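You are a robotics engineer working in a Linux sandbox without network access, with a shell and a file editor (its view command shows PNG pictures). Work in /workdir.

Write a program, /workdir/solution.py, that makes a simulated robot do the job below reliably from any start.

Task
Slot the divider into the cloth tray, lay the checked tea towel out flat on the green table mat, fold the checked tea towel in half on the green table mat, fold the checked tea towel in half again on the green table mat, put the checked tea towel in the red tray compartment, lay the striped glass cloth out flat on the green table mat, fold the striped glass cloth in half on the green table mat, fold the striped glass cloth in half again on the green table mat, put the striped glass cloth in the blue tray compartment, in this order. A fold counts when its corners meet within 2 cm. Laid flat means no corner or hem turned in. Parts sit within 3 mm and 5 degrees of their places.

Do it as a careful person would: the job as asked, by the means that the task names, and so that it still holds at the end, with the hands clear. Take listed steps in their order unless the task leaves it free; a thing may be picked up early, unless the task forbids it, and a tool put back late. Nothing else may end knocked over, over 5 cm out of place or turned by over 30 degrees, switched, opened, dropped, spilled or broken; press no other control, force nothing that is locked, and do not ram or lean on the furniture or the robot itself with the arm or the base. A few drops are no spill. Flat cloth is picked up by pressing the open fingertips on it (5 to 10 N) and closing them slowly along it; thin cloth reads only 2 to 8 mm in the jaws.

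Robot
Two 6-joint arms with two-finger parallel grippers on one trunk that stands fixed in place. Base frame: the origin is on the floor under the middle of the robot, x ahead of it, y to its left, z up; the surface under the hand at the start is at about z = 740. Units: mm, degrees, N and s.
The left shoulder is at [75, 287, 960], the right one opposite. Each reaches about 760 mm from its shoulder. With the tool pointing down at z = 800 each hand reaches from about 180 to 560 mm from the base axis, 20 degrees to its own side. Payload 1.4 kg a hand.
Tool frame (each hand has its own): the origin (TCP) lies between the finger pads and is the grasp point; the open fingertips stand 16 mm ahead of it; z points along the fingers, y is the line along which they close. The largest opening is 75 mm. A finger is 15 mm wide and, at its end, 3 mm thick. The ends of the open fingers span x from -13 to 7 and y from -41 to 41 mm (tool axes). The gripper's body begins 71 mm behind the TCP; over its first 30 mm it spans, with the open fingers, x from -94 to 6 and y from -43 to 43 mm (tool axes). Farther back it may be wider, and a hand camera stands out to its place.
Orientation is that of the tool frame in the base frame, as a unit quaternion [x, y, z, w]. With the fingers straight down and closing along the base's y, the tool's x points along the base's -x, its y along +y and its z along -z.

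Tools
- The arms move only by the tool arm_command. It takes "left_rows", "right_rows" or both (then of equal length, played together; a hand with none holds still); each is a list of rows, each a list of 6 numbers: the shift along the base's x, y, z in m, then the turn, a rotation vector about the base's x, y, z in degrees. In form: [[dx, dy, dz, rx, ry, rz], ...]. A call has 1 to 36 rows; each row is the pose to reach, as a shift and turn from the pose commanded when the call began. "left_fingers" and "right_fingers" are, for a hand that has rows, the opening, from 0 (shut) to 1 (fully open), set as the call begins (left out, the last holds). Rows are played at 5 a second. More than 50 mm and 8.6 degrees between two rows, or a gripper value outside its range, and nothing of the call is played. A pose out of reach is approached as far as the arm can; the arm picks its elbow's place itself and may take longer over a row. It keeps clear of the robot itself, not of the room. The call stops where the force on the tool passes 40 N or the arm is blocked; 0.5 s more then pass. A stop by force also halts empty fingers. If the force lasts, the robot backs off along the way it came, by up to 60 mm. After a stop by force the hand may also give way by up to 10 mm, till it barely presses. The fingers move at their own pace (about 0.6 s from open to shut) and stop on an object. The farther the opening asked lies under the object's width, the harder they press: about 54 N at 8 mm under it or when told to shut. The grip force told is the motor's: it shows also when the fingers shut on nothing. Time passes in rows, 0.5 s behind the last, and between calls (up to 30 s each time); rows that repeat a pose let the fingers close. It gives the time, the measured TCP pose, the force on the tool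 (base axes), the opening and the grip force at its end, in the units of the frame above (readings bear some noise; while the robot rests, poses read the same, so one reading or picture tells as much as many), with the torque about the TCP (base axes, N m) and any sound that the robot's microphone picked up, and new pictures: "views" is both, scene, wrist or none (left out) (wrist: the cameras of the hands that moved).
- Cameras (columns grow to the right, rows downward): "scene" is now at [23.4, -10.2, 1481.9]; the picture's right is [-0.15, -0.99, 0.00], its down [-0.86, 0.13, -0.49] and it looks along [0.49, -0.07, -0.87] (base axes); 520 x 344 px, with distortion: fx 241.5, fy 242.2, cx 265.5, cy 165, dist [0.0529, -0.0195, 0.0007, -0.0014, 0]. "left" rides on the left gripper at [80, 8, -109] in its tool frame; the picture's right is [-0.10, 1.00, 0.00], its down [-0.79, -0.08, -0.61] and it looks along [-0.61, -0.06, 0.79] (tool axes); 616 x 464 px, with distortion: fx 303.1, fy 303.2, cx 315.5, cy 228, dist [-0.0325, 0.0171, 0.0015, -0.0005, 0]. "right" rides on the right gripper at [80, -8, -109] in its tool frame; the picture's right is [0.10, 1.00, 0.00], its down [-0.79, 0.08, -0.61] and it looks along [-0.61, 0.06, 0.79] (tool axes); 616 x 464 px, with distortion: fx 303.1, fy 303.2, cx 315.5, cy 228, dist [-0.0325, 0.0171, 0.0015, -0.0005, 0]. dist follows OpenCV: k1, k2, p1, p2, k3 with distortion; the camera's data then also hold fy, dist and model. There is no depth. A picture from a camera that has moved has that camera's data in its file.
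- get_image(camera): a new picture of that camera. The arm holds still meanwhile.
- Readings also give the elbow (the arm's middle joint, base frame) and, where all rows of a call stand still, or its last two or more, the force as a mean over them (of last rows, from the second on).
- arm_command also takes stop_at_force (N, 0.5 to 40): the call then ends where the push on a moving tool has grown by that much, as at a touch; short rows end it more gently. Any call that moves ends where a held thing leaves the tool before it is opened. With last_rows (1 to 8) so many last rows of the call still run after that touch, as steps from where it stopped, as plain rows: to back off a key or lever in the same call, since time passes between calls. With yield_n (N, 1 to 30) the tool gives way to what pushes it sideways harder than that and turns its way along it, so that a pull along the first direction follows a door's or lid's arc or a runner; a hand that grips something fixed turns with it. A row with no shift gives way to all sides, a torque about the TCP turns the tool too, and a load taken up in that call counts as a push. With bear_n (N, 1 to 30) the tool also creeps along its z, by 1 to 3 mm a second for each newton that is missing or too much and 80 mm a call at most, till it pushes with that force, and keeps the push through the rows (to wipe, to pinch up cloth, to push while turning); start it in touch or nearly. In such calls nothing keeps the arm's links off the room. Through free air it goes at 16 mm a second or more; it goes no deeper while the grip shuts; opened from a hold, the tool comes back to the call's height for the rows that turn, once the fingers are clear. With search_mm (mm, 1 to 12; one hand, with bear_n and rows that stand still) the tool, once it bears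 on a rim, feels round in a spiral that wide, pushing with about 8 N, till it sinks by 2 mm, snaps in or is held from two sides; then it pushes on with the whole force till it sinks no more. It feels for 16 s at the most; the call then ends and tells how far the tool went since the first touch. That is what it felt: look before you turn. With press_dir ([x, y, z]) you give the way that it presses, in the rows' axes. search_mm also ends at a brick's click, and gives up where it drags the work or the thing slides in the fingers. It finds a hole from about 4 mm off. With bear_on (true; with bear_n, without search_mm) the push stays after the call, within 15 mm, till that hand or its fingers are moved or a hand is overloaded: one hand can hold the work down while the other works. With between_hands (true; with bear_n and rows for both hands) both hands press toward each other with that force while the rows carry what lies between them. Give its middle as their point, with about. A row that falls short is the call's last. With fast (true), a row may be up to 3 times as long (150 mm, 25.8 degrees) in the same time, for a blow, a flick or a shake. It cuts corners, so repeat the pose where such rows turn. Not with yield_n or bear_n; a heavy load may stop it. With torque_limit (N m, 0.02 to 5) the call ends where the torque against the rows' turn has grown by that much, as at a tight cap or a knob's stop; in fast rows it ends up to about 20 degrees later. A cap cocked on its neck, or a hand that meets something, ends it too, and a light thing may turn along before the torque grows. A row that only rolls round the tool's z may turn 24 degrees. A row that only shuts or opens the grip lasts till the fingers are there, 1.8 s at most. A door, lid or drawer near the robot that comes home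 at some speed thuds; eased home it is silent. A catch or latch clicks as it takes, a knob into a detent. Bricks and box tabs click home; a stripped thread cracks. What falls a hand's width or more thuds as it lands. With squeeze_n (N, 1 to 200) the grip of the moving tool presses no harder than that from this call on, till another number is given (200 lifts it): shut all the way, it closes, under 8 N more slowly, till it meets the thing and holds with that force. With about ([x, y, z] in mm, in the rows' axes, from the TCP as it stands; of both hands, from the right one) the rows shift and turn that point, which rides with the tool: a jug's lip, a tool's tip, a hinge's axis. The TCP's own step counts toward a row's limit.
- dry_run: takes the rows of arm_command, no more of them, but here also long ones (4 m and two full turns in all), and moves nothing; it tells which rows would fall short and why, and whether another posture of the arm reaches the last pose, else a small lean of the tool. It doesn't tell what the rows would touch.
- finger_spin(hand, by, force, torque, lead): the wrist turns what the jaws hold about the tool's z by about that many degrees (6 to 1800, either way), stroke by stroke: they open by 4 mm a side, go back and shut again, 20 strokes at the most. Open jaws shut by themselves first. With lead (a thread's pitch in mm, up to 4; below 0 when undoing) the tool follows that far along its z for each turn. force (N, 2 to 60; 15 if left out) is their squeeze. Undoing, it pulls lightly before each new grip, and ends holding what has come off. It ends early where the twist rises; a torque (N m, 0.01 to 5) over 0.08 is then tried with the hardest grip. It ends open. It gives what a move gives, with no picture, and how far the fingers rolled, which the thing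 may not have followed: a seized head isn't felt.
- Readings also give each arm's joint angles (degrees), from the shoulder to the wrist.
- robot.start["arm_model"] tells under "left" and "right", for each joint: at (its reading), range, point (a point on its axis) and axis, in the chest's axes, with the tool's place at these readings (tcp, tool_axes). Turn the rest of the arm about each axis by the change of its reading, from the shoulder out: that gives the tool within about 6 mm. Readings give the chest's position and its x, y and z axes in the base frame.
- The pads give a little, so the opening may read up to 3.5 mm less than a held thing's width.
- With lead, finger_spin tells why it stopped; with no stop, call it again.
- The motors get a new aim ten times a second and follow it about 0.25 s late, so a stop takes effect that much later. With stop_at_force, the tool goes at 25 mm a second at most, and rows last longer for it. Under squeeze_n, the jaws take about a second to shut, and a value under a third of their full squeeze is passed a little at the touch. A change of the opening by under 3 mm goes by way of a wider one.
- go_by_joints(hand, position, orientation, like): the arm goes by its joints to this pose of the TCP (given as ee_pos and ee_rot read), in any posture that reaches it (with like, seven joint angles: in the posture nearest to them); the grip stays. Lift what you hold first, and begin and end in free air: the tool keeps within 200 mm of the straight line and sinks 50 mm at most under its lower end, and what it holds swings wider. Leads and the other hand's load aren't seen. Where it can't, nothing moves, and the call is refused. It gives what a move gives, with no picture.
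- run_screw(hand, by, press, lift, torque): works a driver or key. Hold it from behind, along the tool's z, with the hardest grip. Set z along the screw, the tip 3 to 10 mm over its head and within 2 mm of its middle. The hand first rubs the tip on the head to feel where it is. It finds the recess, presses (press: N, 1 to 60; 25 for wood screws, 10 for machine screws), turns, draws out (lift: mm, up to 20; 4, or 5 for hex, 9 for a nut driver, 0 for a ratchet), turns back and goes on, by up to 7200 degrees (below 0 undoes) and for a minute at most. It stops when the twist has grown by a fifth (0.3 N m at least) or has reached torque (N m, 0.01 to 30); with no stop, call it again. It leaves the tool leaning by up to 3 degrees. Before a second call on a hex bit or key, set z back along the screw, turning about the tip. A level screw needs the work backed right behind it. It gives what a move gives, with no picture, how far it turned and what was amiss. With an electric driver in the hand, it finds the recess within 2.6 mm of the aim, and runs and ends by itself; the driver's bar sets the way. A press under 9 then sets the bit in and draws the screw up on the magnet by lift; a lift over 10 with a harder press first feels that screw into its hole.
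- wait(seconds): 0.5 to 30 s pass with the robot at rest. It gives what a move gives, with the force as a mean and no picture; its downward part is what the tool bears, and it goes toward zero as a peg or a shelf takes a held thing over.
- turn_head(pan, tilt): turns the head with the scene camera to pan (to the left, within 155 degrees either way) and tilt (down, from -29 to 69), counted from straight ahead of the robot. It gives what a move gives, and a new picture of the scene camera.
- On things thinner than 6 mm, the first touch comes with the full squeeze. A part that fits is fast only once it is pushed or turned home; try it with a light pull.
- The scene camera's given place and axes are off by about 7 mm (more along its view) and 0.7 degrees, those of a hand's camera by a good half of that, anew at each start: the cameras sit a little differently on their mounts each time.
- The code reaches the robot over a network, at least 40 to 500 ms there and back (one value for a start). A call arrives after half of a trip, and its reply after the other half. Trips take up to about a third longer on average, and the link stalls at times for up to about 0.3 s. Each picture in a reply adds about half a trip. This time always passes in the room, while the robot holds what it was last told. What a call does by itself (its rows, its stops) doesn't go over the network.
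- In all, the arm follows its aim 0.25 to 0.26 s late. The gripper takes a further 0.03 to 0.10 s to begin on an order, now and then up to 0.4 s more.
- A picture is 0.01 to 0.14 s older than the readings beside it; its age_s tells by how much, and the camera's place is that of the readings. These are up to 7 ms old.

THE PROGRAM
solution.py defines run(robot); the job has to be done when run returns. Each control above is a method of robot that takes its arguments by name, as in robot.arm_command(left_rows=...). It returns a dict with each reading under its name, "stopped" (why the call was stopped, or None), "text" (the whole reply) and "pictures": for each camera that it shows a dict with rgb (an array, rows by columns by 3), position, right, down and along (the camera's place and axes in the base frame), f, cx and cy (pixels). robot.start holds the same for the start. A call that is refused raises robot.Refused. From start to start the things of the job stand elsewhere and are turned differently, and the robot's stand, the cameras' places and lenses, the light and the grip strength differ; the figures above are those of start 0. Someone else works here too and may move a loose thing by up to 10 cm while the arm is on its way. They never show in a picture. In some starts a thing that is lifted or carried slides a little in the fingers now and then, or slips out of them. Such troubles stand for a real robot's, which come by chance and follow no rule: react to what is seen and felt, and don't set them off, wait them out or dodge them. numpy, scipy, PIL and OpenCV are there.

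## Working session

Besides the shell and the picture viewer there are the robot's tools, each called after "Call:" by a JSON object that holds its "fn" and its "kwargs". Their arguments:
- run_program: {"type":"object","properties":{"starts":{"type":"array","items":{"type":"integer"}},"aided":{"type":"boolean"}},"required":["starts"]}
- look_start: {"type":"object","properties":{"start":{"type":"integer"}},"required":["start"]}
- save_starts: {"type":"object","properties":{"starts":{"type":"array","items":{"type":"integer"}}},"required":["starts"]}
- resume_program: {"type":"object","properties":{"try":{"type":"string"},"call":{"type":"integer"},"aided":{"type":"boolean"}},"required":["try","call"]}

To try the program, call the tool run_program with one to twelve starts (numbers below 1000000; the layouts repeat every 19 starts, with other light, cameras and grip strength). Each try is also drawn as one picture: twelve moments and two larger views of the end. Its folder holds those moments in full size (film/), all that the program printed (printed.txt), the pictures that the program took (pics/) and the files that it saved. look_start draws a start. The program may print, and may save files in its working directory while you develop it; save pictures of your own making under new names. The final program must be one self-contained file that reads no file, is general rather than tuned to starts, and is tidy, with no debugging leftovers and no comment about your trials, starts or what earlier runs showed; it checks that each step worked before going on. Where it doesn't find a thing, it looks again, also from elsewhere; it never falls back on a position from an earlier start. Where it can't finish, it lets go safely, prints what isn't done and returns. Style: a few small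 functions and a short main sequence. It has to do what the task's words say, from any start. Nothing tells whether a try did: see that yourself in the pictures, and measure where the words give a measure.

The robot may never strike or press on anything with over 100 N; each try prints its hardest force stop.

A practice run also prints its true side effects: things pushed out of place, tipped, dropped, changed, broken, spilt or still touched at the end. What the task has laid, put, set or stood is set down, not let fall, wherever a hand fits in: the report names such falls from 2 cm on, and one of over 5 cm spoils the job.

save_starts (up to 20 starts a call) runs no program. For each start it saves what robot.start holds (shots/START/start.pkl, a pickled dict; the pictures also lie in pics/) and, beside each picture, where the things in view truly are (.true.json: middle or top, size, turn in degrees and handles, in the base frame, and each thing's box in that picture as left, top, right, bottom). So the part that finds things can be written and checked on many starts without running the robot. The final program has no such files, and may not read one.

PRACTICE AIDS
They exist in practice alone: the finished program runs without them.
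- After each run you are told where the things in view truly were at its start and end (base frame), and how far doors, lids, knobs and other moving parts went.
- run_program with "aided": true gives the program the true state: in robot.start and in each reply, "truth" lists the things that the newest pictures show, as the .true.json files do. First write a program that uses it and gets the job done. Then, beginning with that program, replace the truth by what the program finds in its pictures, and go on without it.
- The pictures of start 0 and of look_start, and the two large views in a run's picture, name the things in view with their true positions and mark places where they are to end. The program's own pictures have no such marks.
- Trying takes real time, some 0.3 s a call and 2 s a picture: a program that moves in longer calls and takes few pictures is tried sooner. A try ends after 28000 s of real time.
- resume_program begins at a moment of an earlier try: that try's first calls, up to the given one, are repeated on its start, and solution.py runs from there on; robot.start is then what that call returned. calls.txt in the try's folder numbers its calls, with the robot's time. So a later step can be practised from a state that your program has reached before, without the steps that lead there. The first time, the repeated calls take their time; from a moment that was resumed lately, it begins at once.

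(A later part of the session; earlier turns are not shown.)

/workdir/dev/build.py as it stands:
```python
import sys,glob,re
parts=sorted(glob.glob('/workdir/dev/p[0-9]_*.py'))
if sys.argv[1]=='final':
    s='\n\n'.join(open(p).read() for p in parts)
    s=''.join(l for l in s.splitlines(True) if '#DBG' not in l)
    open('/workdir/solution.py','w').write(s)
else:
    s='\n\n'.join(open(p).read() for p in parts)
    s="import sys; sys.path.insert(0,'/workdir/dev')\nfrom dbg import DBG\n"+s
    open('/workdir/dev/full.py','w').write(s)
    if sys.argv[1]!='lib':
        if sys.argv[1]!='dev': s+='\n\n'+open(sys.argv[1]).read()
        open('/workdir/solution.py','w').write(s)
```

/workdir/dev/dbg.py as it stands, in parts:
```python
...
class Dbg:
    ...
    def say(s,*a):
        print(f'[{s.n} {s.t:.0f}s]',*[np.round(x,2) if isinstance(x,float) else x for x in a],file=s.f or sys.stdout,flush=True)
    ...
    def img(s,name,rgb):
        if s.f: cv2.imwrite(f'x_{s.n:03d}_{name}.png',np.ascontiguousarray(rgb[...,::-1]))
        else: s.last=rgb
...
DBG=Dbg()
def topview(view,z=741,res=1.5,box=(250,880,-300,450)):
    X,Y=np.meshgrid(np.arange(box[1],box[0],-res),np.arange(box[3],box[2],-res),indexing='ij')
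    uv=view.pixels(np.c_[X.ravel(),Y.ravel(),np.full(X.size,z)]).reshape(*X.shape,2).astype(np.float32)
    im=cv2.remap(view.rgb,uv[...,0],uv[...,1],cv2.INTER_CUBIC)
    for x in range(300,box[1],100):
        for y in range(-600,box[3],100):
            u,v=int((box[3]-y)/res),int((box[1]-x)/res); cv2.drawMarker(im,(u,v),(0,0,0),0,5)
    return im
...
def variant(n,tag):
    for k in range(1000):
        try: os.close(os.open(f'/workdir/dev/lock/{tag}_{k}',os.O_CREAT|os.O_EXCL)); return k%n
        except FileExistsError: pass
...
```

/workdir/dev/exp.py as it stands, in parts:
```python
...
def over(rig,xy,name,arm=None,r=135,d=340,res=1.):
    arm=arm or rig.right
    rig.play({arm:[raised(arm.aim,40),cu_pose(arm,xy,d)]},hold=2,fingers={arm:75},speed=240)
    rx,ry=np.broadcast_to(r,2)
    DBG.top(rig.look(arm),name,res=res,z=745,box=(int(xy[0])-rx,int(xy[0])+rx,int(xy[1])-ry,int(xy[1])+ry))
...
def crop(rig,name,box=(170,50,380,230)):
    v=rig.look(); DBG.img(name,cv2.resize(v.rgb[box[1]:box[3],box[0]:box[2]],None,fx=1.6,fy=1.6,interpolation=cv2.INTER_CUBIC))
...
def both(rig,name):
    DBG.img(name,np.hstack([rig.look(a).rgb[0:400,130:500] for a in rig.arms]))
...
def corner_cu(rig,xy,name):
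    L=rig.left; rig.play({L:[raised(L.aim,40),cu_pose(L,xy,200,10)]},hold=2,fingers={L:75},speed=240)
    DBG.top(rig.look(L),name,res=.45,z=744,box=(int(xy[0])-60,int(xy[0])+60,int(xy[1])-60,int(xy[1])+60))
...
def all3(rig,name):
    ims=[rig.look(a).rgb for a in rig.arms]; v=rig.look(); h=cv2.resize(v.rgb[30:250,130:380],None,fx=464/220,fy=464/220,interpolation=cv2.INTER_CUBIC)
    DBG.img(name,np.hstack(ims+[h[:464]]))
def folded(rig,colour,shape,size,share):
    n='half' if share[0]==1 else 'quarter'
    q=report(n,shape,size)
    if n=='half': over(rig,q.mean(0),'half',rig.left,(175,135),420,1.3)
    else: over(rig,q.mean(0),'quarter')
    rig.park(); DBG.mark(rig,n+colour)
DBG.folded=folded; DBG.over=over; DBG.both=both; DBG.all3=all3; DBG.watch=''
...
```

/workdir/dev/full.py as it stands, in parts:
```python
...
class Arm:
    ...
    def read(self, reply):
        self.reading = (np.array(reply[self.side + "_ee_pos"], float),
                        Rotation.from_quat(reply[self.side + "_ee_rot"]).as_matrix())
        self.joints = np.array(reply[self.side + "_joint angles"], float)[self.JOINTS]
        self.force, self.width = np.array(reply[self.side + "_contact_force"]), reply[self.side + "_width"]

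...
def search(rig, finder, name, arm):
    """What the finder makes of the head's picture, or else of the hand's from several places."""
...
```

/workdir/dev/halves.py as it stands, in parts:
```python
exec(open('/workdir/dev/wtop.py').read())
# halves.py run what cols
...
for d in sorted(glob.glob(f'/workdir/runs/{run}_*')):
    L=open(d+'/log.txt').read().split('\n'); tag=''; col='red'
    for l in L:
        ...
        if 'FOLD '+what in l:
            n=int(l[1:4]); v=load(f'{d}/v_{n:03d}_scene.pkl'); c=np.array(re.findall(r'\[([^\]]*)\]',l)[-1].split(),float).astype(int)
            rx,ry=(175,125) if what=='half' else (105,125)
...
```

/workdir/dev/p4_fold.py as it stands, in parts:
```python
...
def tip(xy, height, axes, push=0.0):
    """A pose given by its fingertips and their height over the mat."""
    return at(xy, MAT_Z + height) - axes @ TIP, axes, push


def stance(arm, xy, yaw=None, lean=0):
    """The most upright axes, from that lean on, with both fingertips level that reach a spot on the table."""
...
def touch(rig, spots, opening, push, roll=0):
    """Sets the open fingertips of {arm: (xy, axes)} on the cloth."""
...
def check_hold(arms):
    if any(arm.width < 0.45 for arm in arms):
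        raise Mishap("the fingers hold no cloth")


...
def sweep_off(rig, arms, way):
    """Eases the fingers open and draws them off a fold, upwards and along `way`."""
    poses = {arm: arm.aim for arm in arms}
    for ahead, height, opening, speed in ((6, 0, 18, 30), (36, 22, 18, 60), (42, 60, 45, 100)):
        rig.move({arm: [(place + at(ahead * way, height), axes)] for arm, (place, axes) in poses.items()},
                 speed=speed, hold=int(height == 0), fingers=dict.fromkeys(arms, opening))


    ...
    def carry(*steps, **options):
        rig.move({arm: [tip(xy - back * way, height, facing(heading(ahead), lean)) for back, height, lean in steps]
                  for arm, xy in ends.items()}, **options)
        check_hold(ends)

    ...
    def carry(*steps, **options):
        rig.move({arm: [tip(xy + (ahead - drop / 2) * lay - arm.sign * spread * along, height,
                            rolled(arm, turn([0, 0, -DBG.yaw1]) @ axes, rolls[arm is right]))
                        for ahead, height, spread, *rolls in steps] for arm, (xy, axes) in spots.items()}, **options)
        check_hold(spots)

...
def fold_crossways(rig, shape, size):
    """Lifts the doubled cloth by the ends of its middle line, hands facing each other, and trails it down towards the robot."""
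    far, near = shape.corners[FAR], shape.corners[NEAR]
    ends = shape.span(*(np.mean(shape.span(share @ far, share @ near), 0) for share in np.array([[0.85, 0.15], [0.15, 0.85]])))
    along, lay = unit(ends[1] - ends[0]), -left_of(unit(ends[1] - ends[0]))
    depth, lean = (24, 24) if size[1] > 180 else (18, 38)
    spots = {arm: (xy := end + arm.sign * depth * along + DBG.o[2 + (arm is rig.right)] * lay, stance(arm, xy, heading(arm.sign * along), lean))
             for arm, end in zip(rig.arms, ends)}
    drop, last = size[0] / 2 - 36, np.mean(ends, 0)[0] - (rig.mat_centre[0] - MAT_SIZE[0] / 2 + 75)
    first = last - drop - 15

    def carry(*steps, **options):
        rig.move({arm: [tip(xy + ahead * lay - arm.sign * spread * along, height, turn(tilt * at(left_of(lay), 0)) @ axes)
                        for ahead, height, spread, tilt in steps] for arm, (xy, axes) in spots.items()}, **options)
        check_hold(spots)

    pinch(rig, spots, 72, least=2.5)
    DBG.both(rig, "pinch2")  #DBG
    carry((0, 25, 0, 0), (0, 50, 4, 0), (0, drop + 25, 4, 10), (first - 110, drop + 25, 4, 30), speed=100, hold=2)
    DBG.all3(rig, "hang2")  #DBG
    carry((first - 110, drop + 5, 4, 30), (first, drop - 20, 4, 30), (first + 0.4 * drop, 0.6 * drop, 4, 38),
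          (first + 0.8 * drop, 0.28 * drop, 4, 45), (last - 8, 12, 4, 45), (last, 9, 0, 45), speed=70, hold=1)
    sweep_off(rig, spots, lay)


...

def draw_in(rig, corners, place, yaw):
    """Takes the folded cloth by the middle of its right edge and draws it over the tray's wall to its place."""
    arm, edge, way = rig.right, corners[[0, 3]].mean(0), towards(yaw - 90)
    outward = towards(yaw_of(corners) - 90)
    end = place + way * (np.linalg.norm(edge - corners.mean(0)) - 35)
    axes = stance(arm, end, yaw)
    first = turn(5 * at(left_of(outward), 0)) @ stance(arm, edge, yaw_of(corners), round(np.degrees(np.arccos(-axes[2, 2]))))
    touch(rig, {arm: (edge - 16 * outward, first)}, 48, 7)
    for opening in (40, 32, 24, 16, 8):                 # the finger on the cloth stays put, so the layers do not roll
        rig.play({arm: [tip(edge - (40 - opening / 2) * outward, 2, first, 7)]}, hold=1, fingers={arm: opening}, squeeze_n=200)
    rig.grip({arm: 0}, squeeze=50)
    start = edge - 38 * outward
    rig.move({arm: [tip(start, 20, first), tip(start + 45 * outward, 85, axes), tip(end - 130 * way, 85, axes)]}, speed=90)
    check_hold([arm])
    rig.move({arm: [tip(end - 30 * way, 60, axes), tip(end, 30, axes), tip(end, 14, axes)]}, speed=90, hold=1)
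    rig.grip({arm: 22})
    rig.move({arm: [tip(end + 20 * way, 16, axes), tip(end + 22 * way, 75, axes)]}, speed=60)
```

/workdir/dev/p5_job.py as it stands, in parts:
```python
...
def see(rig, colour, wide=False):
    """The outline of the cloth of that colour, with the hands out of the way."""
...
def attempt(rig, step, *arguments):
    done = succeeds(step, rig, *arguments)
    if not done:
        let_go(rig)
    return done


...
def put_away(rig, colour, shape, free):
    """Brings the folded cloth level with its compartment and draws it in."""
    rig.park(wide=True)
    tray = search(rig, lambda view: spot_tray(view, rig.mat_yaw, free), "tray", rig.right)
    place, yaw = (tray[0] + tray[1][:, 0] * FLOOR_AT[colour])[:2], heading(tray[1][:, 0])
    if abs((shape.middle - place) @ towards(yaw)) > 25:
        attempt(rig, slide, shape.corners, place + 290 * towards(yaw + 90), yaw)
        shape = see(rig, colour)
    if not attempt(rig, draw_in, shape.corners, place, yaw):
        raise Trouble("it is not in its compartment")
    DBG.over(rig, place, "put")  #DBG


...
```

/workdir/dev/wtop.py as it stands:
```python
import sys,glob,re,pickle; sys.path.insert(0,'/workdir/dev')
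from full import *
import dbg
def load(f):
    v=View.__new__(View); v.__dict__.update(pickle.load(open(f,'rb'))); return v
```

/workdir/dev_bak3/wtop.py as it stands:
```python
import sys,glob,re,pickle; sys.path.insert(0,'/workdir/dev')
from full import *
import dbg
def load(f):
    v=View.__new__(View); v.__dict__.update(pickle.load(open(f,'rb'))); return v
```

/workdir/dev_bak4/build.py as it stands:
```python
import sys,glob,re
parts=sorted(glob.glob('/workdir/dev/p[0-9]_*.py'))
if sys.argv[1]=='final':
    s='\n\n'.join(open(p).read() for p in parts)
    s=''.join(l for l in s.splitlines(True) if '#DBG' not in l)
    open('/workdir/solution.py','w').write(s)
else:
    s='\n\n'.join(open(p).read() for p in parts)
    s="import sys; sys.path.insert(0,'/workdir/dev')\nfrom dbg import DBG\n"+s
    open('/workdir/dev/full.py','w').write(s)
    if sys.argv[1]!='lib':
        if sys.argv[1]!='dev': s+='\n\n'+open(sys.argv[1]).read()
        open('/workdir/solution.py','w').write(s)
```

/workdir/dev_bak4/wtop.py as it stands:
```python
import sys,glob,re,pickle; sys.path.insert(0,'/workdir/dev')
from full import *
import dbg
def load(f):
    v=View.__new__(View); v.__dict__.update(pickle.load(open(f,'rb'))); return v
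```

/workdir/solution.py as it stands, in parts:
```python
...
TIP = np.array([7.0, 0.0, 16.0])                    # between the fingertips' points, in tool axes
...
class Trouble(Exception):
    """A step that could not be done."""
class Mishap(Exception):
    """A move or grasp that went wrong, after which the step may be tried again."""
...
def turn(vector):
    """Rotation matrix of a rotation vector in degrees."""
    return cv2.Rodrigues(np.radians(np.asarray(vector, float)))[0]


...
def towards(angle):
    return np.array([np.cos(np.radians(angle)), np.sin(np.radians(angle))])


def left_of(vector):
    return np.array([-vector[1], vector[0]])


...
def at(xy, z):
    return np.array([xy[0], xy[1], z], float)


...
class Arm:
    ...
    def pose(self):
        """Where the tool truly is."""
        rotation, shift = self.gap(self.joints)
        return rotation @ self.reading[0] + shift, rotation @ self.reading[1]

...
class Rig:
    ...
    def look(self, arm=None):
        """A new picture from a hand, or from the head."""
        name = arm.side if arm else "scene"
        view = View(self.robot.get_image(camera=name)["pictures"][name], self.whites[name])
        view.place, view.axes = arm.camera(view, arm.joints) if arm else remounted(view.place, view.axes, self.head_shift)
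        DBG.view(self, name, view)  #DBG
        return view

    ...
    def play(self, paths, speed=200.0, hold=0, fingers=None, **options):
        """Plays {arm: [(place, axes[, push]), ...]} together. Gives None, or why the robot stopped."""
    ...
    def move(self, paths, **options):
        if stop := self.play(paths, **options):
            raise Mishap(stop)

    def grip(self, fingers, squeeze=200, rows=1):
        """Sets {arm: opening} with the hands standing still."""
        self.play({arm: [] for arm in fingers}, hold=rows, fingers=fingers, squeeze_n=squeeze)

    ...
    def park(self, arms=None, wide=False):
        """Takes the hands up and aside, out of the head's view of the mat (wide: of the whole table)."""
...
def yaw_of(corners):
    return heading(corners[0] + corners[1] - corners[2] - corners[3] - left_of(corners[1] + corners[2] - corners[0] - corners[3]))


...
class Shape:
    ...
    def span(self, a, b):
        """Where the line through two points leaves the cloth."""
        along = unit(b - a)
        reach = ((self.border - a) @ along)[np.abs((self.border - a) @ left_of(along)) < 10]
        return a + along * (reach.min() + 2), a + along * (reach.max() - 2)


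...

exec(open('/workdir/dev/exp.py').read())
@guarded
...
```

View /workdir/v.png

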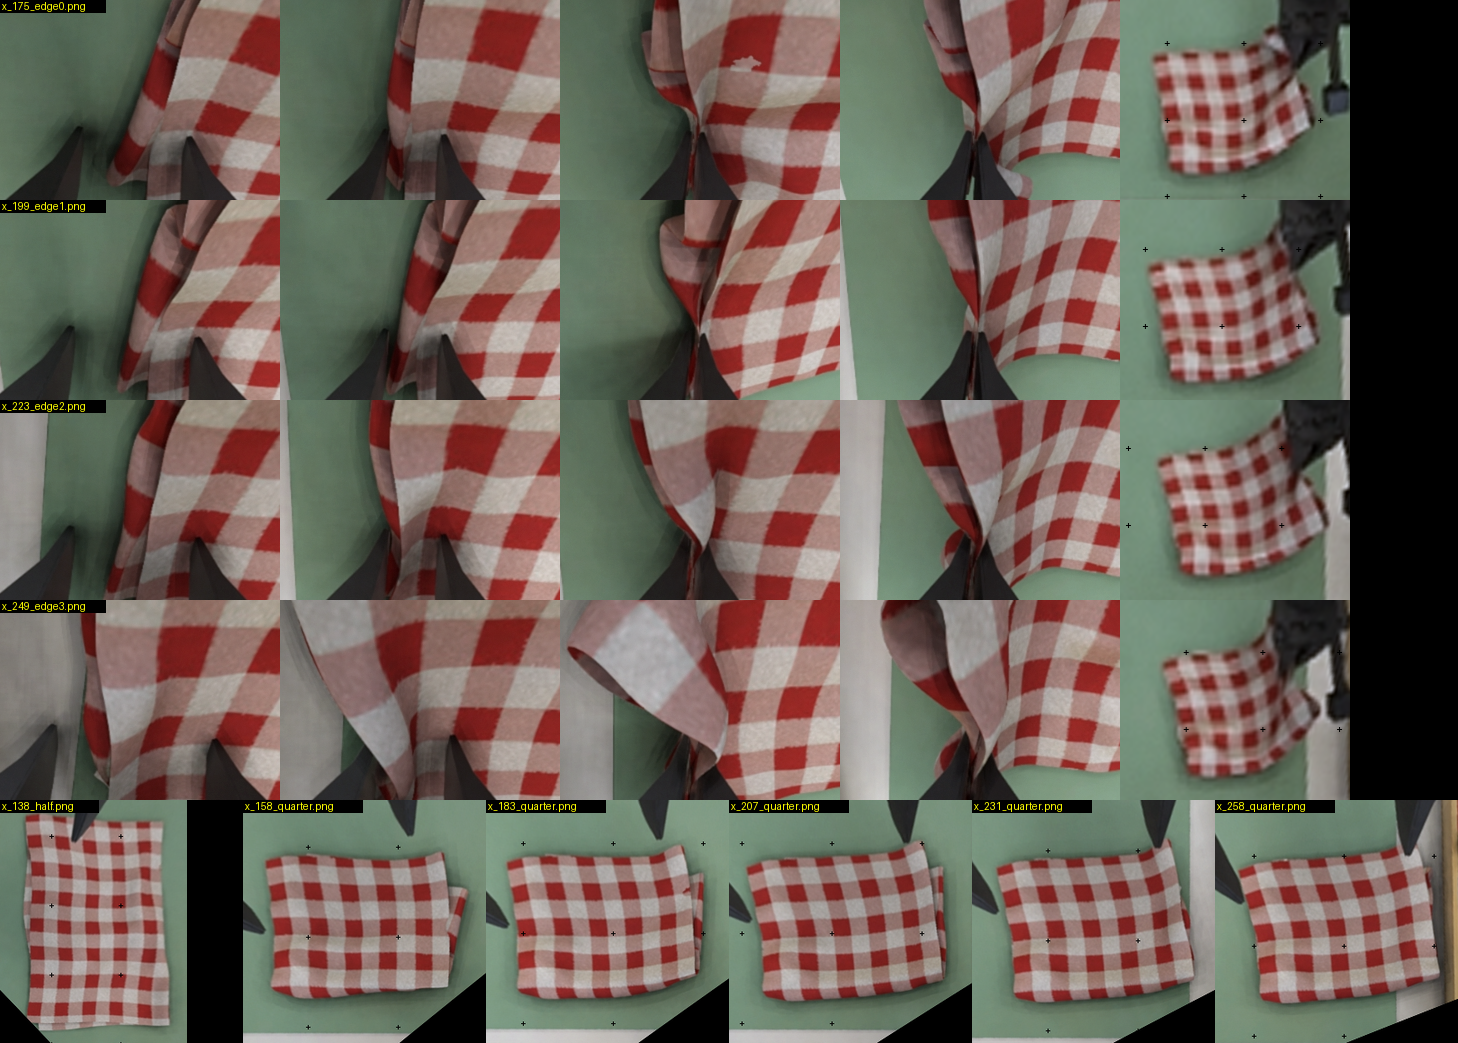

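```bash
cd /workdir; cat > dev/t1.py <<'E'
exec(open('/workdir/dev/wtop.py').read())
cells=[]
for d in sorted(glob.glob('/workdir/runs/058_*')):
    L=open(d+'/log.txt').read().split('\n'); i=next(k for k,l in enumerate(L) if '. draw_in' in l)
    t=L[i-1]; n=int(t[1:4]); p=np.array(re.findall(r'\[([^\]]*)\]',t)[1].split(),float)
    w=next(l for l in L[i:] if 'draw_in.grip' in l); w=re.search(r' w([\d.]+)',w).group(1)
    f=max(f for f in glob.glob(d+'/v_*_scene.pkl') if int(f.split('v_')[1][:3])<n); v=load(f)
    box=(int(p[0])-110,int(p[0])+110,int(p[1])-60,int(p[1])+220)
    im=np.ascontiguousarray(dbg.topview(v,z=743,res=1.2,box=box))
    for s in (-24,24): cv2.circle(im,(int((box[3]-p[1]-s)/1.2),int((box[1]-p[0])/1.2)),2,(0,0,255),-1)
    cv2.putText(im,f'{d[-3:]} w{w} z{p[2]}',(2,12),0,.42,(0,0,0))
    q=cv2.imread(sorted(glob.glob(d+'/x_*_put.png')+glob.glob(d+'/x_*_quarter.png'))[1])[...,::-1]; q=cv2.resize(q,(im.shape[0],)*2)
    cells.append(np.hstack([im,q]))
cv2.imwrite('/workdir/v.png',np.vstack([np.hstack(cells[k:k+3]) for k in range(0,12,3)])[...,::-1])
E
python3 dev/t1.py
```

```text
(no output)
```

View /workdir/v.png

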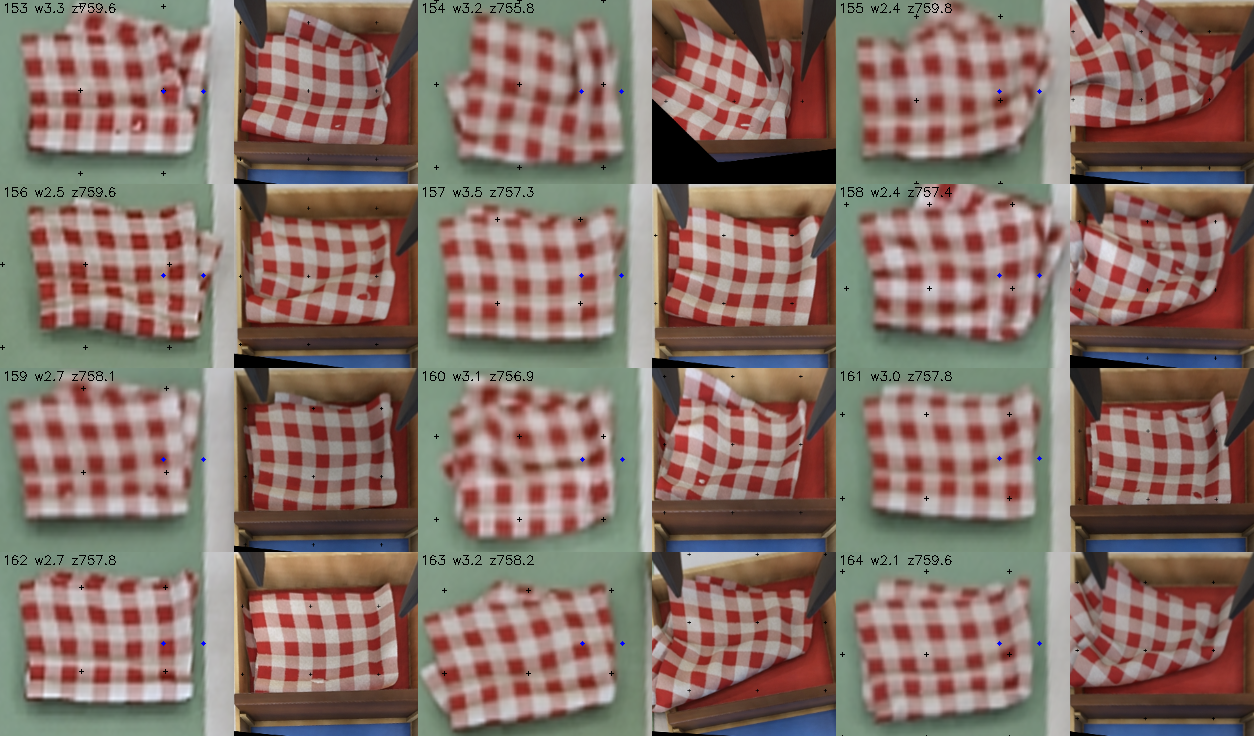

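```bash
cd /workdir; for d in runs/058_*; do grep 'draw_in.grip' $d/log.txt | grep -oE ' w[0-9]\.[0-9]+' | tr '\n' ' '; echo -n '|'; done; echo; python3 - <<'E'
p='dev/p4_fold.py'; s=open(p).read()
i=s.index('def draw_in')
s=s[:i]+'''def take_edge(rig, edge, outward, axes, opening):
    """Pinches up a folded edge between a finger on the mat and one on the cloth; gives the spot that is held."""
    arm, spot = rig.right, edge - (opening - 14) * outward

    def tilted(width):
        return turn(min(10, np.degrees(3.2 / width)) * at(left_of(outward), 0)) @ axes

    touch(rig, {arm: (spot + opening / 2 * outward, tilted(opening))}, opening, 7)
    for width in np.arange(opening - 8, 9, -8):         # the finger on the cloth stays put, so that the layers do not roll
        rig.play({arm: [tip(spot + (width / 2 - 4) * outward, 2, tilted(width), 7)]}, hold=1, fingers={arm: width}, squeeze_n=200)
    rig.grip({arm: 0}, squeeze=50)
    rig.move({arm: [tip(spot + 4 * outward, 20, axes)]}, speed=90)
    return spot + 4 * outward


def draw_in(rig, shape, place, yaw, opening, least):
    """Takes the folded cloth by its right edge, at least so thick, and draws it over the tray's wall to its place."""
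    arm, way, outward = rig.right, towards(yaw - 90), towards(yaw_of(shape.corners) - 90)
    back, edge = shape.span(shape.middle, shape.middle + outward)
    end = place + way * (np.linalg.norm(edge - back) / 2 - opening + 20)
    axes = stance(arm, end, yaw)
    first = stance(arm, edge, yaw_of(shape.corners), round(np.degrees(np.arccos(-axes[2, 2]))))
    start = take_edge(rig, edge + 2 * outward, outward, first, opening)
    DBG.say("EDGE", arm.width)  #DBG
    DBG.img("edge", rig.look(arm).rgb[60:260, 175:455])  #DBG
    if arm.width < least:
        rig.move({arm: [tip(start + 6 * outward, 8, first)]}, speed=60)
        sweep_off(rig, [arm], outward)
        raise Mishap("the fingers catch only some of the layers")
    rig.move({arm: [tip(start + 45 * outward, 85, axes), tip(end - 130 * way, 85, axes)]}, speed=90)
    check_hold([arm])
    rig.move({arm: [tip(end - 30 * way, 60, axes), tip(end, 30, axes), tip(end, 14, axes)]}, speed=90, hold=1)
    rig.grip({arm: 22})
    rig.move({arm: [tip(end + 24 * way, 16, axes), tip(end + 26 * way, 75, axes)]}, speed=60)
'''
s=s.replace('''    DBG.both(rig, "pinch2")  #DBG
    carry((0, 25, 0, 0), (0, 50, 4, 0), (0, drop + 25, 4, 10), (first - 110, drop + 25, 4, 30), speed=100, hold=2)
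    DBG.all3(rig, "hang2")  #DBG
''','''    DBG.say("PINCH2", [a.width for a in spots], [(a.pose[0] + a.pose[1] @ TIP)[:2] - spots[a][0] for a in spots], [spots[a][0] for a in spots])  #DBG
    carry((0, 25, 0, 0), (0, 55, 4, 0), speed=100, hold=1)
    DBG.tent(rig)  #DBG
    carry((0, drop + 25, 4, 10), (first - 110, drop + 25, 4, 30), speed=100, hold=2)
    DBG.crop(rig, "hang2")  #DBG
''')
open(p,'w').write(s)
p='dev/p5_job.py'; s=open(p).read()
i,j=s.index('    if abs((shape.middle - place)'),s.index('    DBG.over(rig, place')
s=s[:i]+'''    for opening, least in ((56, 2.6), (64, 2.6), (64, 0.5)):
        if abs((shape.middle - place) @ towards(yaw)) > 25 or (shape.middle - place) @ towards(yaw + 90) < 270:
            attempt(rig, slide, shape.corners, place + 300 * towards(yaw + 90), yaw)
            shape = see(rig, colour)
        if attempt(rig, draw_in, shape, place, yaw, opening, least):
            break
        shape = see(rig, colour)
    else:
        raise Trouble("it is not in its compartment")
'''+s[j:]
open(p,'w').write(s)
p='dev/exp.py'; s=open(p).read()
s=s.replace('''    if n=='half': over(rig,q.mean(0),'half',rig.left,(175,135),420,1.3)
    else: over(rig,q.mean(0),'quarter')
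''','''    if n=='half': over(rig,q.mean(0)-[25,0],'half',rig.left,(195,135),450,1.3)
    else: over(rig,q.mean(0),'quarter'); rig.park(); corner_cu(rig,q[1],'corner')
''')
s+='''
def tent(rig):
    ims=[rig.look(a).rgb[30:270,175:455] for a in rig.arms]; DBG.img('tent',np.hstack(ims+[dbg.topview(rig.look(),res=1.5,box=(300,660,-220,100))]))
    DBG.say('TENT',[a.pose[0]+a.pose[1]@TIP for a in rig.arms],[a.width for a in rig.arms])
DBG.tent=tent; DBG.crop=crop
'''
open(p,'w').write(s)
E
cat > dev/e30.py <<'E'
exec(open('/workdir/dev/exp.py').read())
_run=run
@guarded
def run(robot):
    V=DBG.variant(12,'u'); DBG.yaw1=(-10,-15)[V%2]; DBG.o=[1,1,2,2]
    w=DBG.wrap
    def wrap(r): p=w(r); DBG.say('VARIANT',V); DBG.say('TAG',DBG.yaw1); return p
    DBG.wrap=wrap; _run(robot)
E
python3 dev/build.py dev/e30.py; python3 -c "import ast;ast.parse(open('solution.py').read())"
```

```text
 w3.3  w4.0 | w3.2  w3.2 | w2.4  w3.6 | w2.5  w3.0 | w3.5  w2.4 | w2.4  w2.9 | w2.7  w2.8 | w3.1  w2.1 | w3.0  w3.6 | w2.7  w3.2 | w3.2  w3.6 | w2.1  w8.1 |
```

Call:
{"fn": "run_program", "kwargs": {"starts": [165,166,167,168,169,170,171,172,173,174,175,176]}}

```text
start 165: the program ran to its end; ended at 495 s after 270 calls; force stops 0; side effects: none; picture: runs/060_start165/film.png
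truly, at the start (base frame, mm): cloth tray middle [534.0, -419.0, 760.0], turned -91.0 degrees; tray divider middle [475.0, -267.0, 766.0], turned 0.0 degrees; checked tea towel middle [607.0, 301.0, 754.0]; green table mat top [575.0, -30.0, 741.0], turned -90.0 degrees; red tray compartment top [632.0, -420.0, 746.0], turned -91.0 degrees; striped glass cloth middle [398.0, 305.0, 750.0]; blue tray compartment top [436.0, -418.0, 746.0], turned -91.0 degrees; lemon curd jar middle [385.0, -660.0, 766.0], turned -90.0 degrees; plum jam jar middle [375.0, -755.0, 766.0], turned -90.0 degrees; shortbread box middle [505.0, -660.0, 756.0], turned 3.0 degrees; fudge box middle [490.0, -750.0, 755.0], turned -4.0 degrees
truly, at the end (base frame, mm): cloth tray middle [534.0, -419.0, 760.0], turned -91.0 degrees; tray divider middle [534.0, -418.0, 772.0], turned -91.0 degrees; checked tea towel middle [636.0, -416.0, 752.0]; green table mat top [575.0, -30.0, 741.0], turned -90.0 degrees; red tray compartment top [632.0, -420.0, 746.0], turned -91.0 degrees; striped glass cloth middle [436.0, -411.0, 751.0]; blue tray compartment top [436.0, -418.0, 746.0], turned -91.0 degrees; lemon curd jar middle [385.0, -660.0, 766.0], turned -90.0 degrees; plum jam jar middle [375.0, -755.0, 766.0], turned -90.0 degrees; shortbread box middle [505.0, -660.0, 756.0], turned 3.0 degrees; fudge box middle [490.0, -750.0, 755.0], turned -4.0 degrees
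truly, parts that move: brown carton left top flap turns from 90 (shut) to 0 (open) degrees: 0 at the start, 0 to 0 on the way, 0 at the end; brown carton left wall turns from 90 (shut) to 0 (open) degrees: 2 at the start, 2 to 2 on the way, 2 at the end

start 166: the program ran to its end; ended at 222 s after 123 calls; force stops 0; side effects: none; picture: runs/060_start166/film.png
truly, at the start (base frame, mm): cloth tray middle [529.0, -422.0, 760.0], turned -92.0 degrees; tray divider middle [475.0, -267.0, 766.0], turned 0.0 degrees; checked tea towel middle [607.0, 301.0, 754.0]; green table mat top [575.0, -30.0, 741.0], turned -90.0 degrees; red tray compartment top [627.0, -425.0, 746.0], turned -92.0 degrees; striped glass cloth middle [397.0, 305.0, 750.0]; blue tray compartment top [431.0, -419.0, 746.0], turned -92.0 degrees; lemon curd jar middle [385.0, -660.0, 766.0], turned -90.0 degrees; plum jam jar middle [375.0, -755.0, 766.0], turned -90.0 degrees; shortbread box middle [505.0, -660.0, 756.0], turned 3.0 degrees; fudge box middle [490.0, -750.0, 755.0], turned -4.0 degrees
truly, at the end (base frame, mm): cloth tray middle [529.0, -422.0, 760.0], turned -92.0 degrees; tray divider middle [529.0, -421.0, 789.0], turned -92.0 degrees; checked tea towel middle [607.0, 301.0, 754.0]; green table mat top [575.0, -30.0, 741.0], turned -90.0 degrees; red tray compartment top [627.0, -425.0, 746.0], turned -92.0 degrees; striped glass cloth middle [397.0, 305.0, 750.0]; blue tray compartment top [431.0, -419.0, 746.0], turned -92.0 degrees; lemon curd jar middle [385.0, -660.0, 766.0], turned -90.0 degrees; plum jam jar middle [375.0, -755.0, 766.0], turned -90.0 degrees; shortbread box middle [505.0, -660.0, 756.0], turned 3.0 degrees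; fudge box middle [490.0, -750.0, 755.0], turned -4.0 degrees
insert_divider: the divider does not go down
Not done: the divider, the checked tea towel, the striped glass cloth (the divider is not to be seen).

start 167: the program ran to its end; ended at 525 s after 276 calls; force stops 0; side effects: none; picture: runs/060_start167/film.png
truly, at the start (base frame, mm): cloth tray middle [518.0, -425.0, 760.0], turned -89.0 degrees; tray divider middle [455.0, -270.0, 766.0], turned 1.0 degrees; checked tea towel middle [607.0, 301.0, 754.0]; green table mat top [575.0, -30.0, 741.0], turned -90.0 degrees; red tray compartment top [616.0, -423.0, 746.0], turned -89.0 degrees; striped glass cloth middle [397.0, 305.0, 750.0]; blue tray compartment top [420.0, -427.0, 746.0], turned -89.0 degrees; lemon curd jar middle [385.0, -660.0, 766.0], turned -90.0 degrees; plum jam jar middle [375.0, -755.0, 766.0], turned -90.0 degrees; shortbread box middle [505.0, -660.0, 756.0], turned 3.0 degrees; fudge box middle [490.0, -750.0, 755.0], turned -4.0 degrees
truly, at the end (base frame, mm): cloth tray middle [518.0, -425.0, 760.0], turned -89.0 degrees; tray divider middle [518.0, -424.0, 772.0], turned -89.0 degrees; checked tea towel middle [619.0, -422.0, 751.0]; green table mat top [575.0, -30.0, 741.0], turned -90.0 degrees; red tray compartment top [616.0, -423.0, 746.0], turned -89.0 degrees; striped glass cloth middle [420.0, -418.0, 750.0]; blue tray compartment top [420.0, -427.0, 746.0], turned -89.0 degrees; lemon curd jar middle [385.0, -660.0, 766.0], turned -90.0 degrees; plum jam jar middle [375.0, -755.0, 766.0], turned -90.0 degrees; shortbread box middle [505.0, -660.0, 756.0], turned 3.0 degrees; fudge box middle [490.0, -750.0, 755.0],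 turned -4.0 degrees
truly, parts that move: brown carton left top flap turns from 90 (shut) to 0 (open) degrees: 0 at the start, 0 to 0 on the way, 0 at the end; brown carton left wall turns from 90 (shut) to 0 (open) degrees: 2 at the start, 2 to 2 on the way, 2 at the end

start 168: the program ran to its end; ended at 623 s after 304 calls; force stops 0; side effects: none; picture: runs/060_start168/film.png
truly, at the start (base frame, mm): cloth tray middle [505.0, -430.0, 760.0], turned -90.0 degrees; tray divider middle [450.0, -275.0, 766.0], turned 1.0 degrees; checked tea towel middle [607.0, 301.0, 754.0]; green table mat top [575.0, -30.0, 741.0], turned -90.0 degrees; red tray compartment top [603.0, -430.0, 746.0], turned -90.0 degrees; striped glass cloth middle [398.0, 305.0, 750.0]; blue tray compartment top [407.0, -430.0, 746.0], turned -90.0 degrees; lemon curd jar middle [385.0, -660.0, 766.0], turned -90.0 degrees; plum jam jar middle [375.0, -755.0, 766.0], turned -90.0 degrees; shortbread box middle [505.0, -660.0, 756.0], turned 3.0 degrees; fudge box middle [490.0, -750.0, 755.0], turned -4.0 degrees
truly, at the end (base frame, mm): cloth tray middle [505.0, -430.0, 760.0], turned -90.0 degrees; tray divider middle [505.0, -429.0, 772.0], turned -90.0 degrees; checked tea towel middle [607.0, -429.0, 751.0]; green table mat top [575.0, -30.0, 741.0], turned -90.0 degrees; red tray compartment top [603.0, -430.0, 746.0], turned -90.0 degrees; striped glass cloth middle [403.0, -429.0, 753.0]; blue tray compartment top [407.0, -430.0, 746.0], turned -90.0 degrees; lemon curd jar middle [385.0, -660.0, 766.0], turned -90.0 degrees; plum jam jar middle [375.0, -755.0, 766.0], turned -90.0 degrees; shortbread box middle [505.0, -660.0, 756.0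], turned 3.0 degrees; fudge box middle [490.0, -750.0, 755.0], turned -4.0 degrees
truly, parts that move: brown carton left top flap turns from 90 (shut) to 0 (open) degrees: 0 at the start, 0 to 0 on the way, 0 at the end; brown carton left wall turns from 90 (shut) to 0 (open) degrees: 2 at the start, 2 to 2 on the way, 2 at the end; brown carton left bottom flap turns from 90 (shut) to 0 (open) degrees: 0 at the start, 0 to 0 on the way, 0 at the end

start 169: the program ran to its end; ended at 598 s after 263 calls; force stops 0; side effects: none; picture: runs/060_start169/film.png
truly, at the start (base frame, mm): cloth tray middle [505.0, -430.0, 760.0], turned -90.0 degrees; tray divider middle [423.0, -267.0, 766.0], turned -1.0 degrees; checked tea towel middle [607.0, 301.0, 754.0]; green table mat top [575.0, -30.0, 741.0], turned -90.0 degrees; red tray compartment top [603.0, -430.0, 746.0], turned -90.0 degrees; striped glass cloth middle [398.0, 305.0, 750.0]; blue tray compartment top [407.0, -430.0, 746.0], turned -90.0 degrees; lemon curd jar middle [385.0, -660.0, 766.0], turned -90.0 degrees; plum jam jar middle [375.0, -755.0, 766.0], turned -90.0 degrees; shortbread box middle [505.0, -660.0, 756.0], turned 3.0 degrees; fudge box middle [490.0, -750.0, 755.0], turned -4.0 degrees
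truly, at the end (base frame, mm): cloth tray middle [505.0, -430.0, 760.0], turned -90.0 degrees; tray divider middle [505.0, -430.0, 772.0], turned -90.0 degrees; checked tea towel middle [614.0, -420.0, 751.0]; green table mat top [575.0, -30.0, 741.0], turned -90.0 degrees; red tray compartment top [603.0, -430.0, 746.0], turned -90.0 degrees; striped glass cloth middle [400.0, -426.0, 752.0]; blue tray compartment top [407.0, -430.0, 746.0], turned -90.0 degrees; lemon curd jar middle [385.0, -660.0, 766.0], turned -90.0 degrees; plum jam jar middle [375.0, -755.0, 766.0], turned -90.0 degrees; shortbread box middle [505.0, -660.0, 756.0], turned 3.0 degrees; fudge box middle [490.0, -750.0, 755.0], turned -4.0 degrees
truly, parts that move: brown carton left top flap turns from 90 (shut) to 0 (open) degrees: 0 at the start, 0 to 0 on the way, 0 at the end; brown carton left wall turns from 90 (shut) to 0 (open) degrees: 2 at the start, 2 to 2 on the way, 2 at the end

start 170: the program ran to its end; ended at 765 s after 381 calls; force stops 0; side effects: none; picture: runs/060_start170/film.png
truly, at the start (base frame, mm): cloth tray middle [505.0, -430.0, 760.0], turned -90.0 degrees; tray divider middle [538.0, -266.0, 766.0], turned -1.0 degrees; checked tea towel middle [607.0, 301.0, 754.0]; green table mat top [575.0, -30.0, 741.0], turned -90.0 degrees; red tray compartment top [603.0, -430.0, 746.0], turned -90.0 degrees; striped glass cloth middle [398.0, 305.0, 750.0]; blue tray compartment top [407.0, -430.0, 746.0], turned -90.0 degrees; lemon curd jar middle [385.0, -660.0, 766.0], turned -90.0 degrees; plum jam jar middle [375.0, -755.0, 766.0], turned -90.0 degrees; shortbread box middle [505.0, -660.0, 756.0], turned 3.0 degrees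; fudge box middle [490.0, -750.0, 755.0], turned -4.0 degrees
truly, at the end (base frame, mm): cloth tray middle [505.0, -430.0, 760.0], turned -90.0 degrees; tray divider middle [505.0, -429.0, 772.0], turned -90.0 degrees; checked tea towel middle [598.0, -419.0, 751.0]; green table mat top [575.0, -30.0, 741.0], turned -90.0 degrees; red tray compartment top [603.0, -430.0, 746.0], turned -90.0 degrees; striped glass cloth middle [401.0, -423.0, 751.0]; blue tray compartment top [407.0, -430.0, 746.0], turned -90.0 degrees; lemon curd jar middle [385.0, -660.0, 766.0], turned -90.0 degrees; plum jam jar middle [375.0, -755.0, 766.0], turned -90.0 degrees; shortbread box middle [505.0, -660.0, 756.0], turned 3.0 degrees; fudge box middle [490.0, -750.0, 755.0], turned -4.0 degrees
truly, parts that move: brown carton left top flap turns from 90 (shut) to 0 (open) degrees: 0 at the start, 0 to 0 on the way, 0 at the end; brown carton left wall turns from 90 (shut) to 0 (open) degrees: 2 at the start, 2 to 2 on the way, 2 at the end
hang: out of reach

start 171: the program ran to its end; ended at 491 s after 263 calls; force stops 0; side effects: none; picture: runs/060_start171/film.png
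truly, at the start (base frame, mm): cloth tray middle [504.0, -421.0, 760.0], turned -90.0 degrees; tray divider middle [436.0, -261.0, 766.0], turned 0.0 degrees; checked tea towel middle [607.0, 301.0, 754.0]; green table mat top [575.0, -30.0, 741.0], turned -90.0 degrees; red tray compartment top [602.0, -421.0, 746.0], turned -90.0 degrees; striped glass cloth middle [398.0, 305.0, 750.0]; blue tray compartment top [406.0, -421.0, 746.0], turned -90.0 degrees; lemon curd jar middle [385.0, -660.0, 766.0], turned -90.0 degrees; plum jam jar middle [375.0, -755.0, 766.0], turned -90.0 degrees; shortbread box middle [505.0, -660.0, 756.0], turned 3.0 degrees; fudge box middle [490.0, -750.0, 755.0], turned -4.0 degrees
truly, at the end (base frame, mm): cloth tray middle [504.0, -421.0, 760.0], turned -90.0 degrees; tray divider middle [504.0, -420.0, 772.0], turned -90.0 degrees; checked tea towel middle [613.0, -390.0, 760.0]; green table mat top [575.0, -30.0, 741.0], turned -90.0 degrees; red tray compartment top [602.0, -421.0, 746.0], turned -90.0 degrees; striped glass cloth middle [399.0, -418.0, 753.0]; blue tray compartment top [406.0, -421.0, 746.0], turned -90.0 degrees; lemon curd jar middle [385.0, -660.0, 766.0], turned -90.0 degrees; plum jam jar middle [375.0, -755.0, 766.0], turned -90.0 degrees; shortbread box middle [505.0, -660.0, 756.0], turned 3.0 degrees; fudge box middle [490.0, -750.0, 755.0], turned -4.0 degrees
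truly, parts that move: brown carton left top flap turns from 90 (shut) to 0 (open) degrees: 0 at the start, 0 to 0 on the way, 0 at the end; brown carton left wall turns from 90 (shut) to 0 (open) degrees: 2 at the start, 2 to 2 on the way, 2 at the end

start 172: the program ran to its end; ended at 487 s after 256 calls; force stops 0; side effects: none; picture: runs/060_start172/film.png
truly, at the start (base frame, mm): cloth tray middle [502.0, -422.0, 760.0], turned -91.0 degrees; tray divider middle [465.0, -266.0, 766.0], turned -3.0 degrees; checked tea towel middle [607.0, 301.0, 754.0]; green table mat top [575.0, -30.0, 741.0], turned -90.0 degrees; red tray compartment top [600.0, -423.0, 746.0], turned -91.0 degrees; striped glass cloth middle [398.0, 305.0, 750.0]; blue tray compartment top [404.0, -420.0, 746.0], turned -91.0 degrees
truly, at the end (base frame, mm): cloth tray middle [502.0, -422.0, 760.0], turned -91.0 degrees; tray divider middle [503.0, -421.0, 772.0], turned -91.0 degrees; checked tea towel middle [605.0, -415.0, 751.0]; green table mat top [575.0, -30.0, 741.0], turned -90.0 degrees; red tray compartment top [600.0, -423.0, 746.0], turned -91.0 degrees; striped glass cloth middle [396.0, -416.0, 751.0]; blue tray compartment top [404.0, -420.0, 746.0], turned -91.0 degrees; lemon curd jar middle [385.0, -660.0, 766.0], turned -90.0 degrees; plum jam jar middle [375.0, -755.0, 766.0], turned -90.0 degrees; shortbread box middle [505.0, -660.0, 756.0], turned 3.0 degrees; fudge box middle [490.0, -750.0, 755.0], turned -4.0 degrees
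truly, parts that move: brown carton left top flap turns from 90 (shut) to 0 (open) degrees: 0 at the start, 0 to 0 on the way, 0 at the end; brown carton left wall turns from 90 (shut) to 0 (open) degrees: 2 at the start, 2 to 2 on the way, 2 at the end; brown carton front top flap turns from 90 (shut) to 0 (open) degrees: 0 at the start, 0 to 0 on the way, 0 at the end

start 173: the program ran to its end; ended at 479 s after 256 calls; force stops 0; side effects: none; picture: runs/060_start173/film.png
truly, at the start (base frame, mm): cloth tray middle [505.0, -430.0, 760.0], turned -90.0 degrees; tray divider middle [456.0, -264.0, 766.0], turned 2.0 degrees; checked tea towel middle [607.0, 301.0, 754.0]; green table mat top [575.0, -30.0, 741.0], turned -90.0 degrees; red tray compartment top [603.0, -430.0, 746.0], turned -90.0 degrees; striped glass cloth middle [398.0, 305.0, 750.0]; blue tray compartment top [407.0, -430.0, 746.0], turned -90.0 degrees
truly, at the end (base frame, mm): cloth tray middle [505.0, -430.0, 760.0], turned -90.0 degrees; tray divider middle [504.0, -429.0, 772.0], turned -90.0 degrees; checked tea towel middle [599.0, -421.0, 750.0]; green table mat top [575.0, -30.0, 741.0], turned -90.0 degrees; red tray compartment top [603.0, -430.0, 746.0], turned -90.0 degrees; striped glass cloth middle [401.0, -415.0, 751.0]; blue tray compartment top [407.0, -430.0, 746.0], turned -90.0 degrees; lemon curd jar middle [385.0, -660.0, 766.0], turned -90.0 degrees; plum jam jar middle [375.0, -755.0, 766.0], turned -90.0 degrees; shortbread box middle [505.0, -660.0, 756.0], turned 3.0 degrees; fudge box middle [490.0, -750.0, 755.0], turned -4.0 degrees
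truly, parts that move: brown carton left top flap turns from 90 (shut) to 0 (open) degrees: 0 at the start, 0 to 0 on the way, 0 at the end; brown carton left wall turns from 90 (shut) to 0 (open) degrees: 2 at the start, 2 to 2 on the way, 2 at the end

start 174: the program ran to its end; ended at 535 s after 272 calls; force stops 0; side effects: none; picture: runs/060_start174/film.png
truly, at the start (base frame, mm): cloth tray middle [505.0, -430.0, 760.0], turned -90.0 degrees; tray divider middle [501.0, -266.0, 766.0], turned -2.0 degrees; checked tea towel middle [607.0, 301.0, 754.0]; green table mat top [575.0, -30.0, 741.0], turned -90.0 degrees; red tray compartment top [603.0, -430.0, 746.0], turned -90.0 degrees; striped glass cloth middle [398.0, 305.0, 750.0]; blue tray compartment top [407.0, -430.0, 746.0], turned -90.0 degrees; lemon curd jar middle [385.0, -660.0, 766.0], turned -90.0 degrees; plum jam jar middle [375.0, -755.0, 766.0], turned -90.0 degrees; shortbread box middle [505.0, -660.0, 756.0], turned 3.0 degrees; fudge box middle [490.0, -750.0, 755.0], turned -4.0 degrees
truly, at the end (base frame, mm): cloth tray middle [505.0, -430.0, 760.0], turned -90.0 degrees; tray divider middle [504.0, -429.0, 772.0], turned -90.0 degrees; checked tea towel middle [606.0, -416.0, 751.0]; green table mat top [575.0, -30.0, 741.0], turned -90.0 degrees; red tray compartment top [603.0, -430.0, 746.0], turned -90.0 degrees; striped glass cloth middle [400.0, -423.0, 750.0]; blue tray compartment top [407.0, -430.0, 746.0], turned -90.0 degrees; lemon curd jar middle [385.0, -660.0, 766.0], turned -90.0 degrees; plum jam jar middle [375.0, -755.0, 766.0], turned -90.0 degrees; shortbread box middle [505.0, -660.0, 756.0], turned 3.0 degrees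; fudge box middle [490.0, -750.0, 755.0], turned -4.0 degrees
truly, parts that move: brown carton left top flap turns from 90 (shut) to 0 (open) degrees: 0 at the start, 0 to 0 on the way, 0 at the end; brown carton left wall turns from 90 (shut) to 0 (open) degrees: 2 at the start, 2 to 2 on the way, 2 at the end
insert_divider: stopped in row 1 (right hand): the held thing left the tool; the commanded pose is now the measured one

start 175: the program ran to its end; ended at 536 s after 292 calls; force stops 0; side effects: none; picture: runs/060_start175/film.png
truly, at the start (base frame, mm): cloth tray middle [499.0, -427.0, 760.0], turned -89.0 degrees; tray divider middle [570.0, -261.0, 766.0], turned -1.0 degrees; checked tea towel middle [607.0, 301.0, 754.0]; green table mat top [575.0, -30.0, 741.0], turned -90.0 degrees; red tray compartment top [597.0, -425.0, 746.0], turned -89.0 degrees; striped glass cloth middle [397.0, 305.0, 750.0]; blue tray compartment top [401.0, -428.0, 746.0], turned -89.0 degrees; lemon curd jar middle [385.0, -660.0, 766.0], turned -90.0 degrees; plum jam jar middle [375.0, -755.0, 766.0], turned -90.0 degrees; shortbread box middle [505.0, -660.0, 756.0], turned 3.0 degrees; fudge box middle [490.0, -750.0, 755.0], turned -4.0 degrees
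truly, at the end (base frame, mm): cloth tray middle [499.0, -426.0, 760.0], turned -89.0 degrees; tray divider middle [499.0, -426.0, 772.0], turned -89.0 degrees; checked tea towel middle [603.0, -414.0, 752.0]; green table mat top [575.0, -30.0, 741.0], turned -90.0 degrees; red tray compartment top [597.0, -425.0, 746.0], turned -89.0 degrees; striped glass cloth middle [395.0, -426.0, 752.0]; blue tray compartment top [401.0, -428.0, 746.0], turned -89.0 degrees; lemon curd jar middle [385.0, -660.0, 766.0], turned -90.0 degrees; plum jam jar middle [375.0, -755.0, 766.0], turned -90.0 degrees; shortbread box middle [505.0, -660.0, 756.0], turned 3.0 degrees; fudge box middle [490.0, -750.0, 755.0], turned -4.0 degrees
truly, parts that move: brown carton left top flap turns from 90 (shut) to 0 (open) degrees: 0 at the start, 0 to 0 on the way, 0 at the end; brown carton left wall turns from 90 (shut) to 0 (open) degrees: 2 at the start, 2 to 2 on the way, 2 at the end; brown carton left bottom flap turns from 90 (shut) to 0 (open) degrees: 0 at the start, 0 to 0 on the way, 0 at the end
insert_divider: stopped in row 2 (right hand): the held thing left the tool; the commanded pose is now the measured one

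start 176: the program ran to its end; ended at 528 s after 272 calls; force stops 0; side effects: none; picture: runs/060_start176/film.png
truly, at the start (base frame, mm): cloth tray middle [537.0, -426.0, 760.0], turned -89.0 degrees; tray divider middle [466.0, -266.0, 766.0], turned -1.0 degrees; checked tea towel middle [607.0, 301.0, 754.0]; green table mat top [575.0, -30.0, 741.0], turned -90.0 degrees; red tray compartment top [635.0, -424.0, 746.0], turned -89.0 degrees; striped glass cloth middle [398.0, 305.0, 750.0]; blue tray compartment top [439.0, -429.0, 746.0], turned -89.0 degrees; lemon curd jar middle [385.0, -660.0, 766.0], turned -90.0 degrees; plum jam jar middle [375.0, -755.0, 766.0], turned -90.0 degrees; shortbread box middle [505.0, -660.0, 756.0], turned 3.0 degrees; fudge box middle [490.0, -750.0, 755.0], turned -4.0 degrees; brown carton left bottom flap middle [400.0, -905.0, 748.0], turned to 0.0 degrees (shut 90.0, open 0.0)
truly, at the end (base frame, mm): cloth tray middle [537.0, -426.0, 760.0], turned -89.0 degrees; tray divider middle [537.0, -426.0, 772.0], turned -89.0 degrees; checked tea towel middle [637.0, -434.0, 755.0]; green table mat top [575.0, -30.0, 741.0], turned -90.0 degrees; red tray compartment top [635.0, -424.0, 746.0], turned -89.0 degrees; striped glass cloth middle [435.0, -425.0, 754.0]; blue tray compartment top [439.0, -428.0, 746.0], turned -89.0 degrees; lemon curd jar middle [385.0, -660.0, 766.0], turned -90.0 degrees; plum jam jar middle [375.0, -755.0, 766.0], turned -90.0 degrees; shortbread box middle [505.0, -660.0, 756.0], turned 3.0 degrees; fudge box middle [490.0, -750.0, 755.0], turned -4.0 degrees
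truly, parts that move: brown carton left bottom flap turns from 90 (shut) to 0 (open) degrees: 0 at the start, 0 to 0 on the way, 0 at the end; brown carton left top flap turns from 90 (shut) to 0 (open) degrees: 0 at the start, 0 to 0 on the way, 0 at the end; brown carton left wall turns from 90 (shut) to 0 (open) degrees: 2 at the start, 2 to 2 on the way, 2 at the end; brown carton front top flap turns from 90 (shut) to 0 (open) degrees: 0 at the start, 0 to 0 on the way, 0 at the end
```

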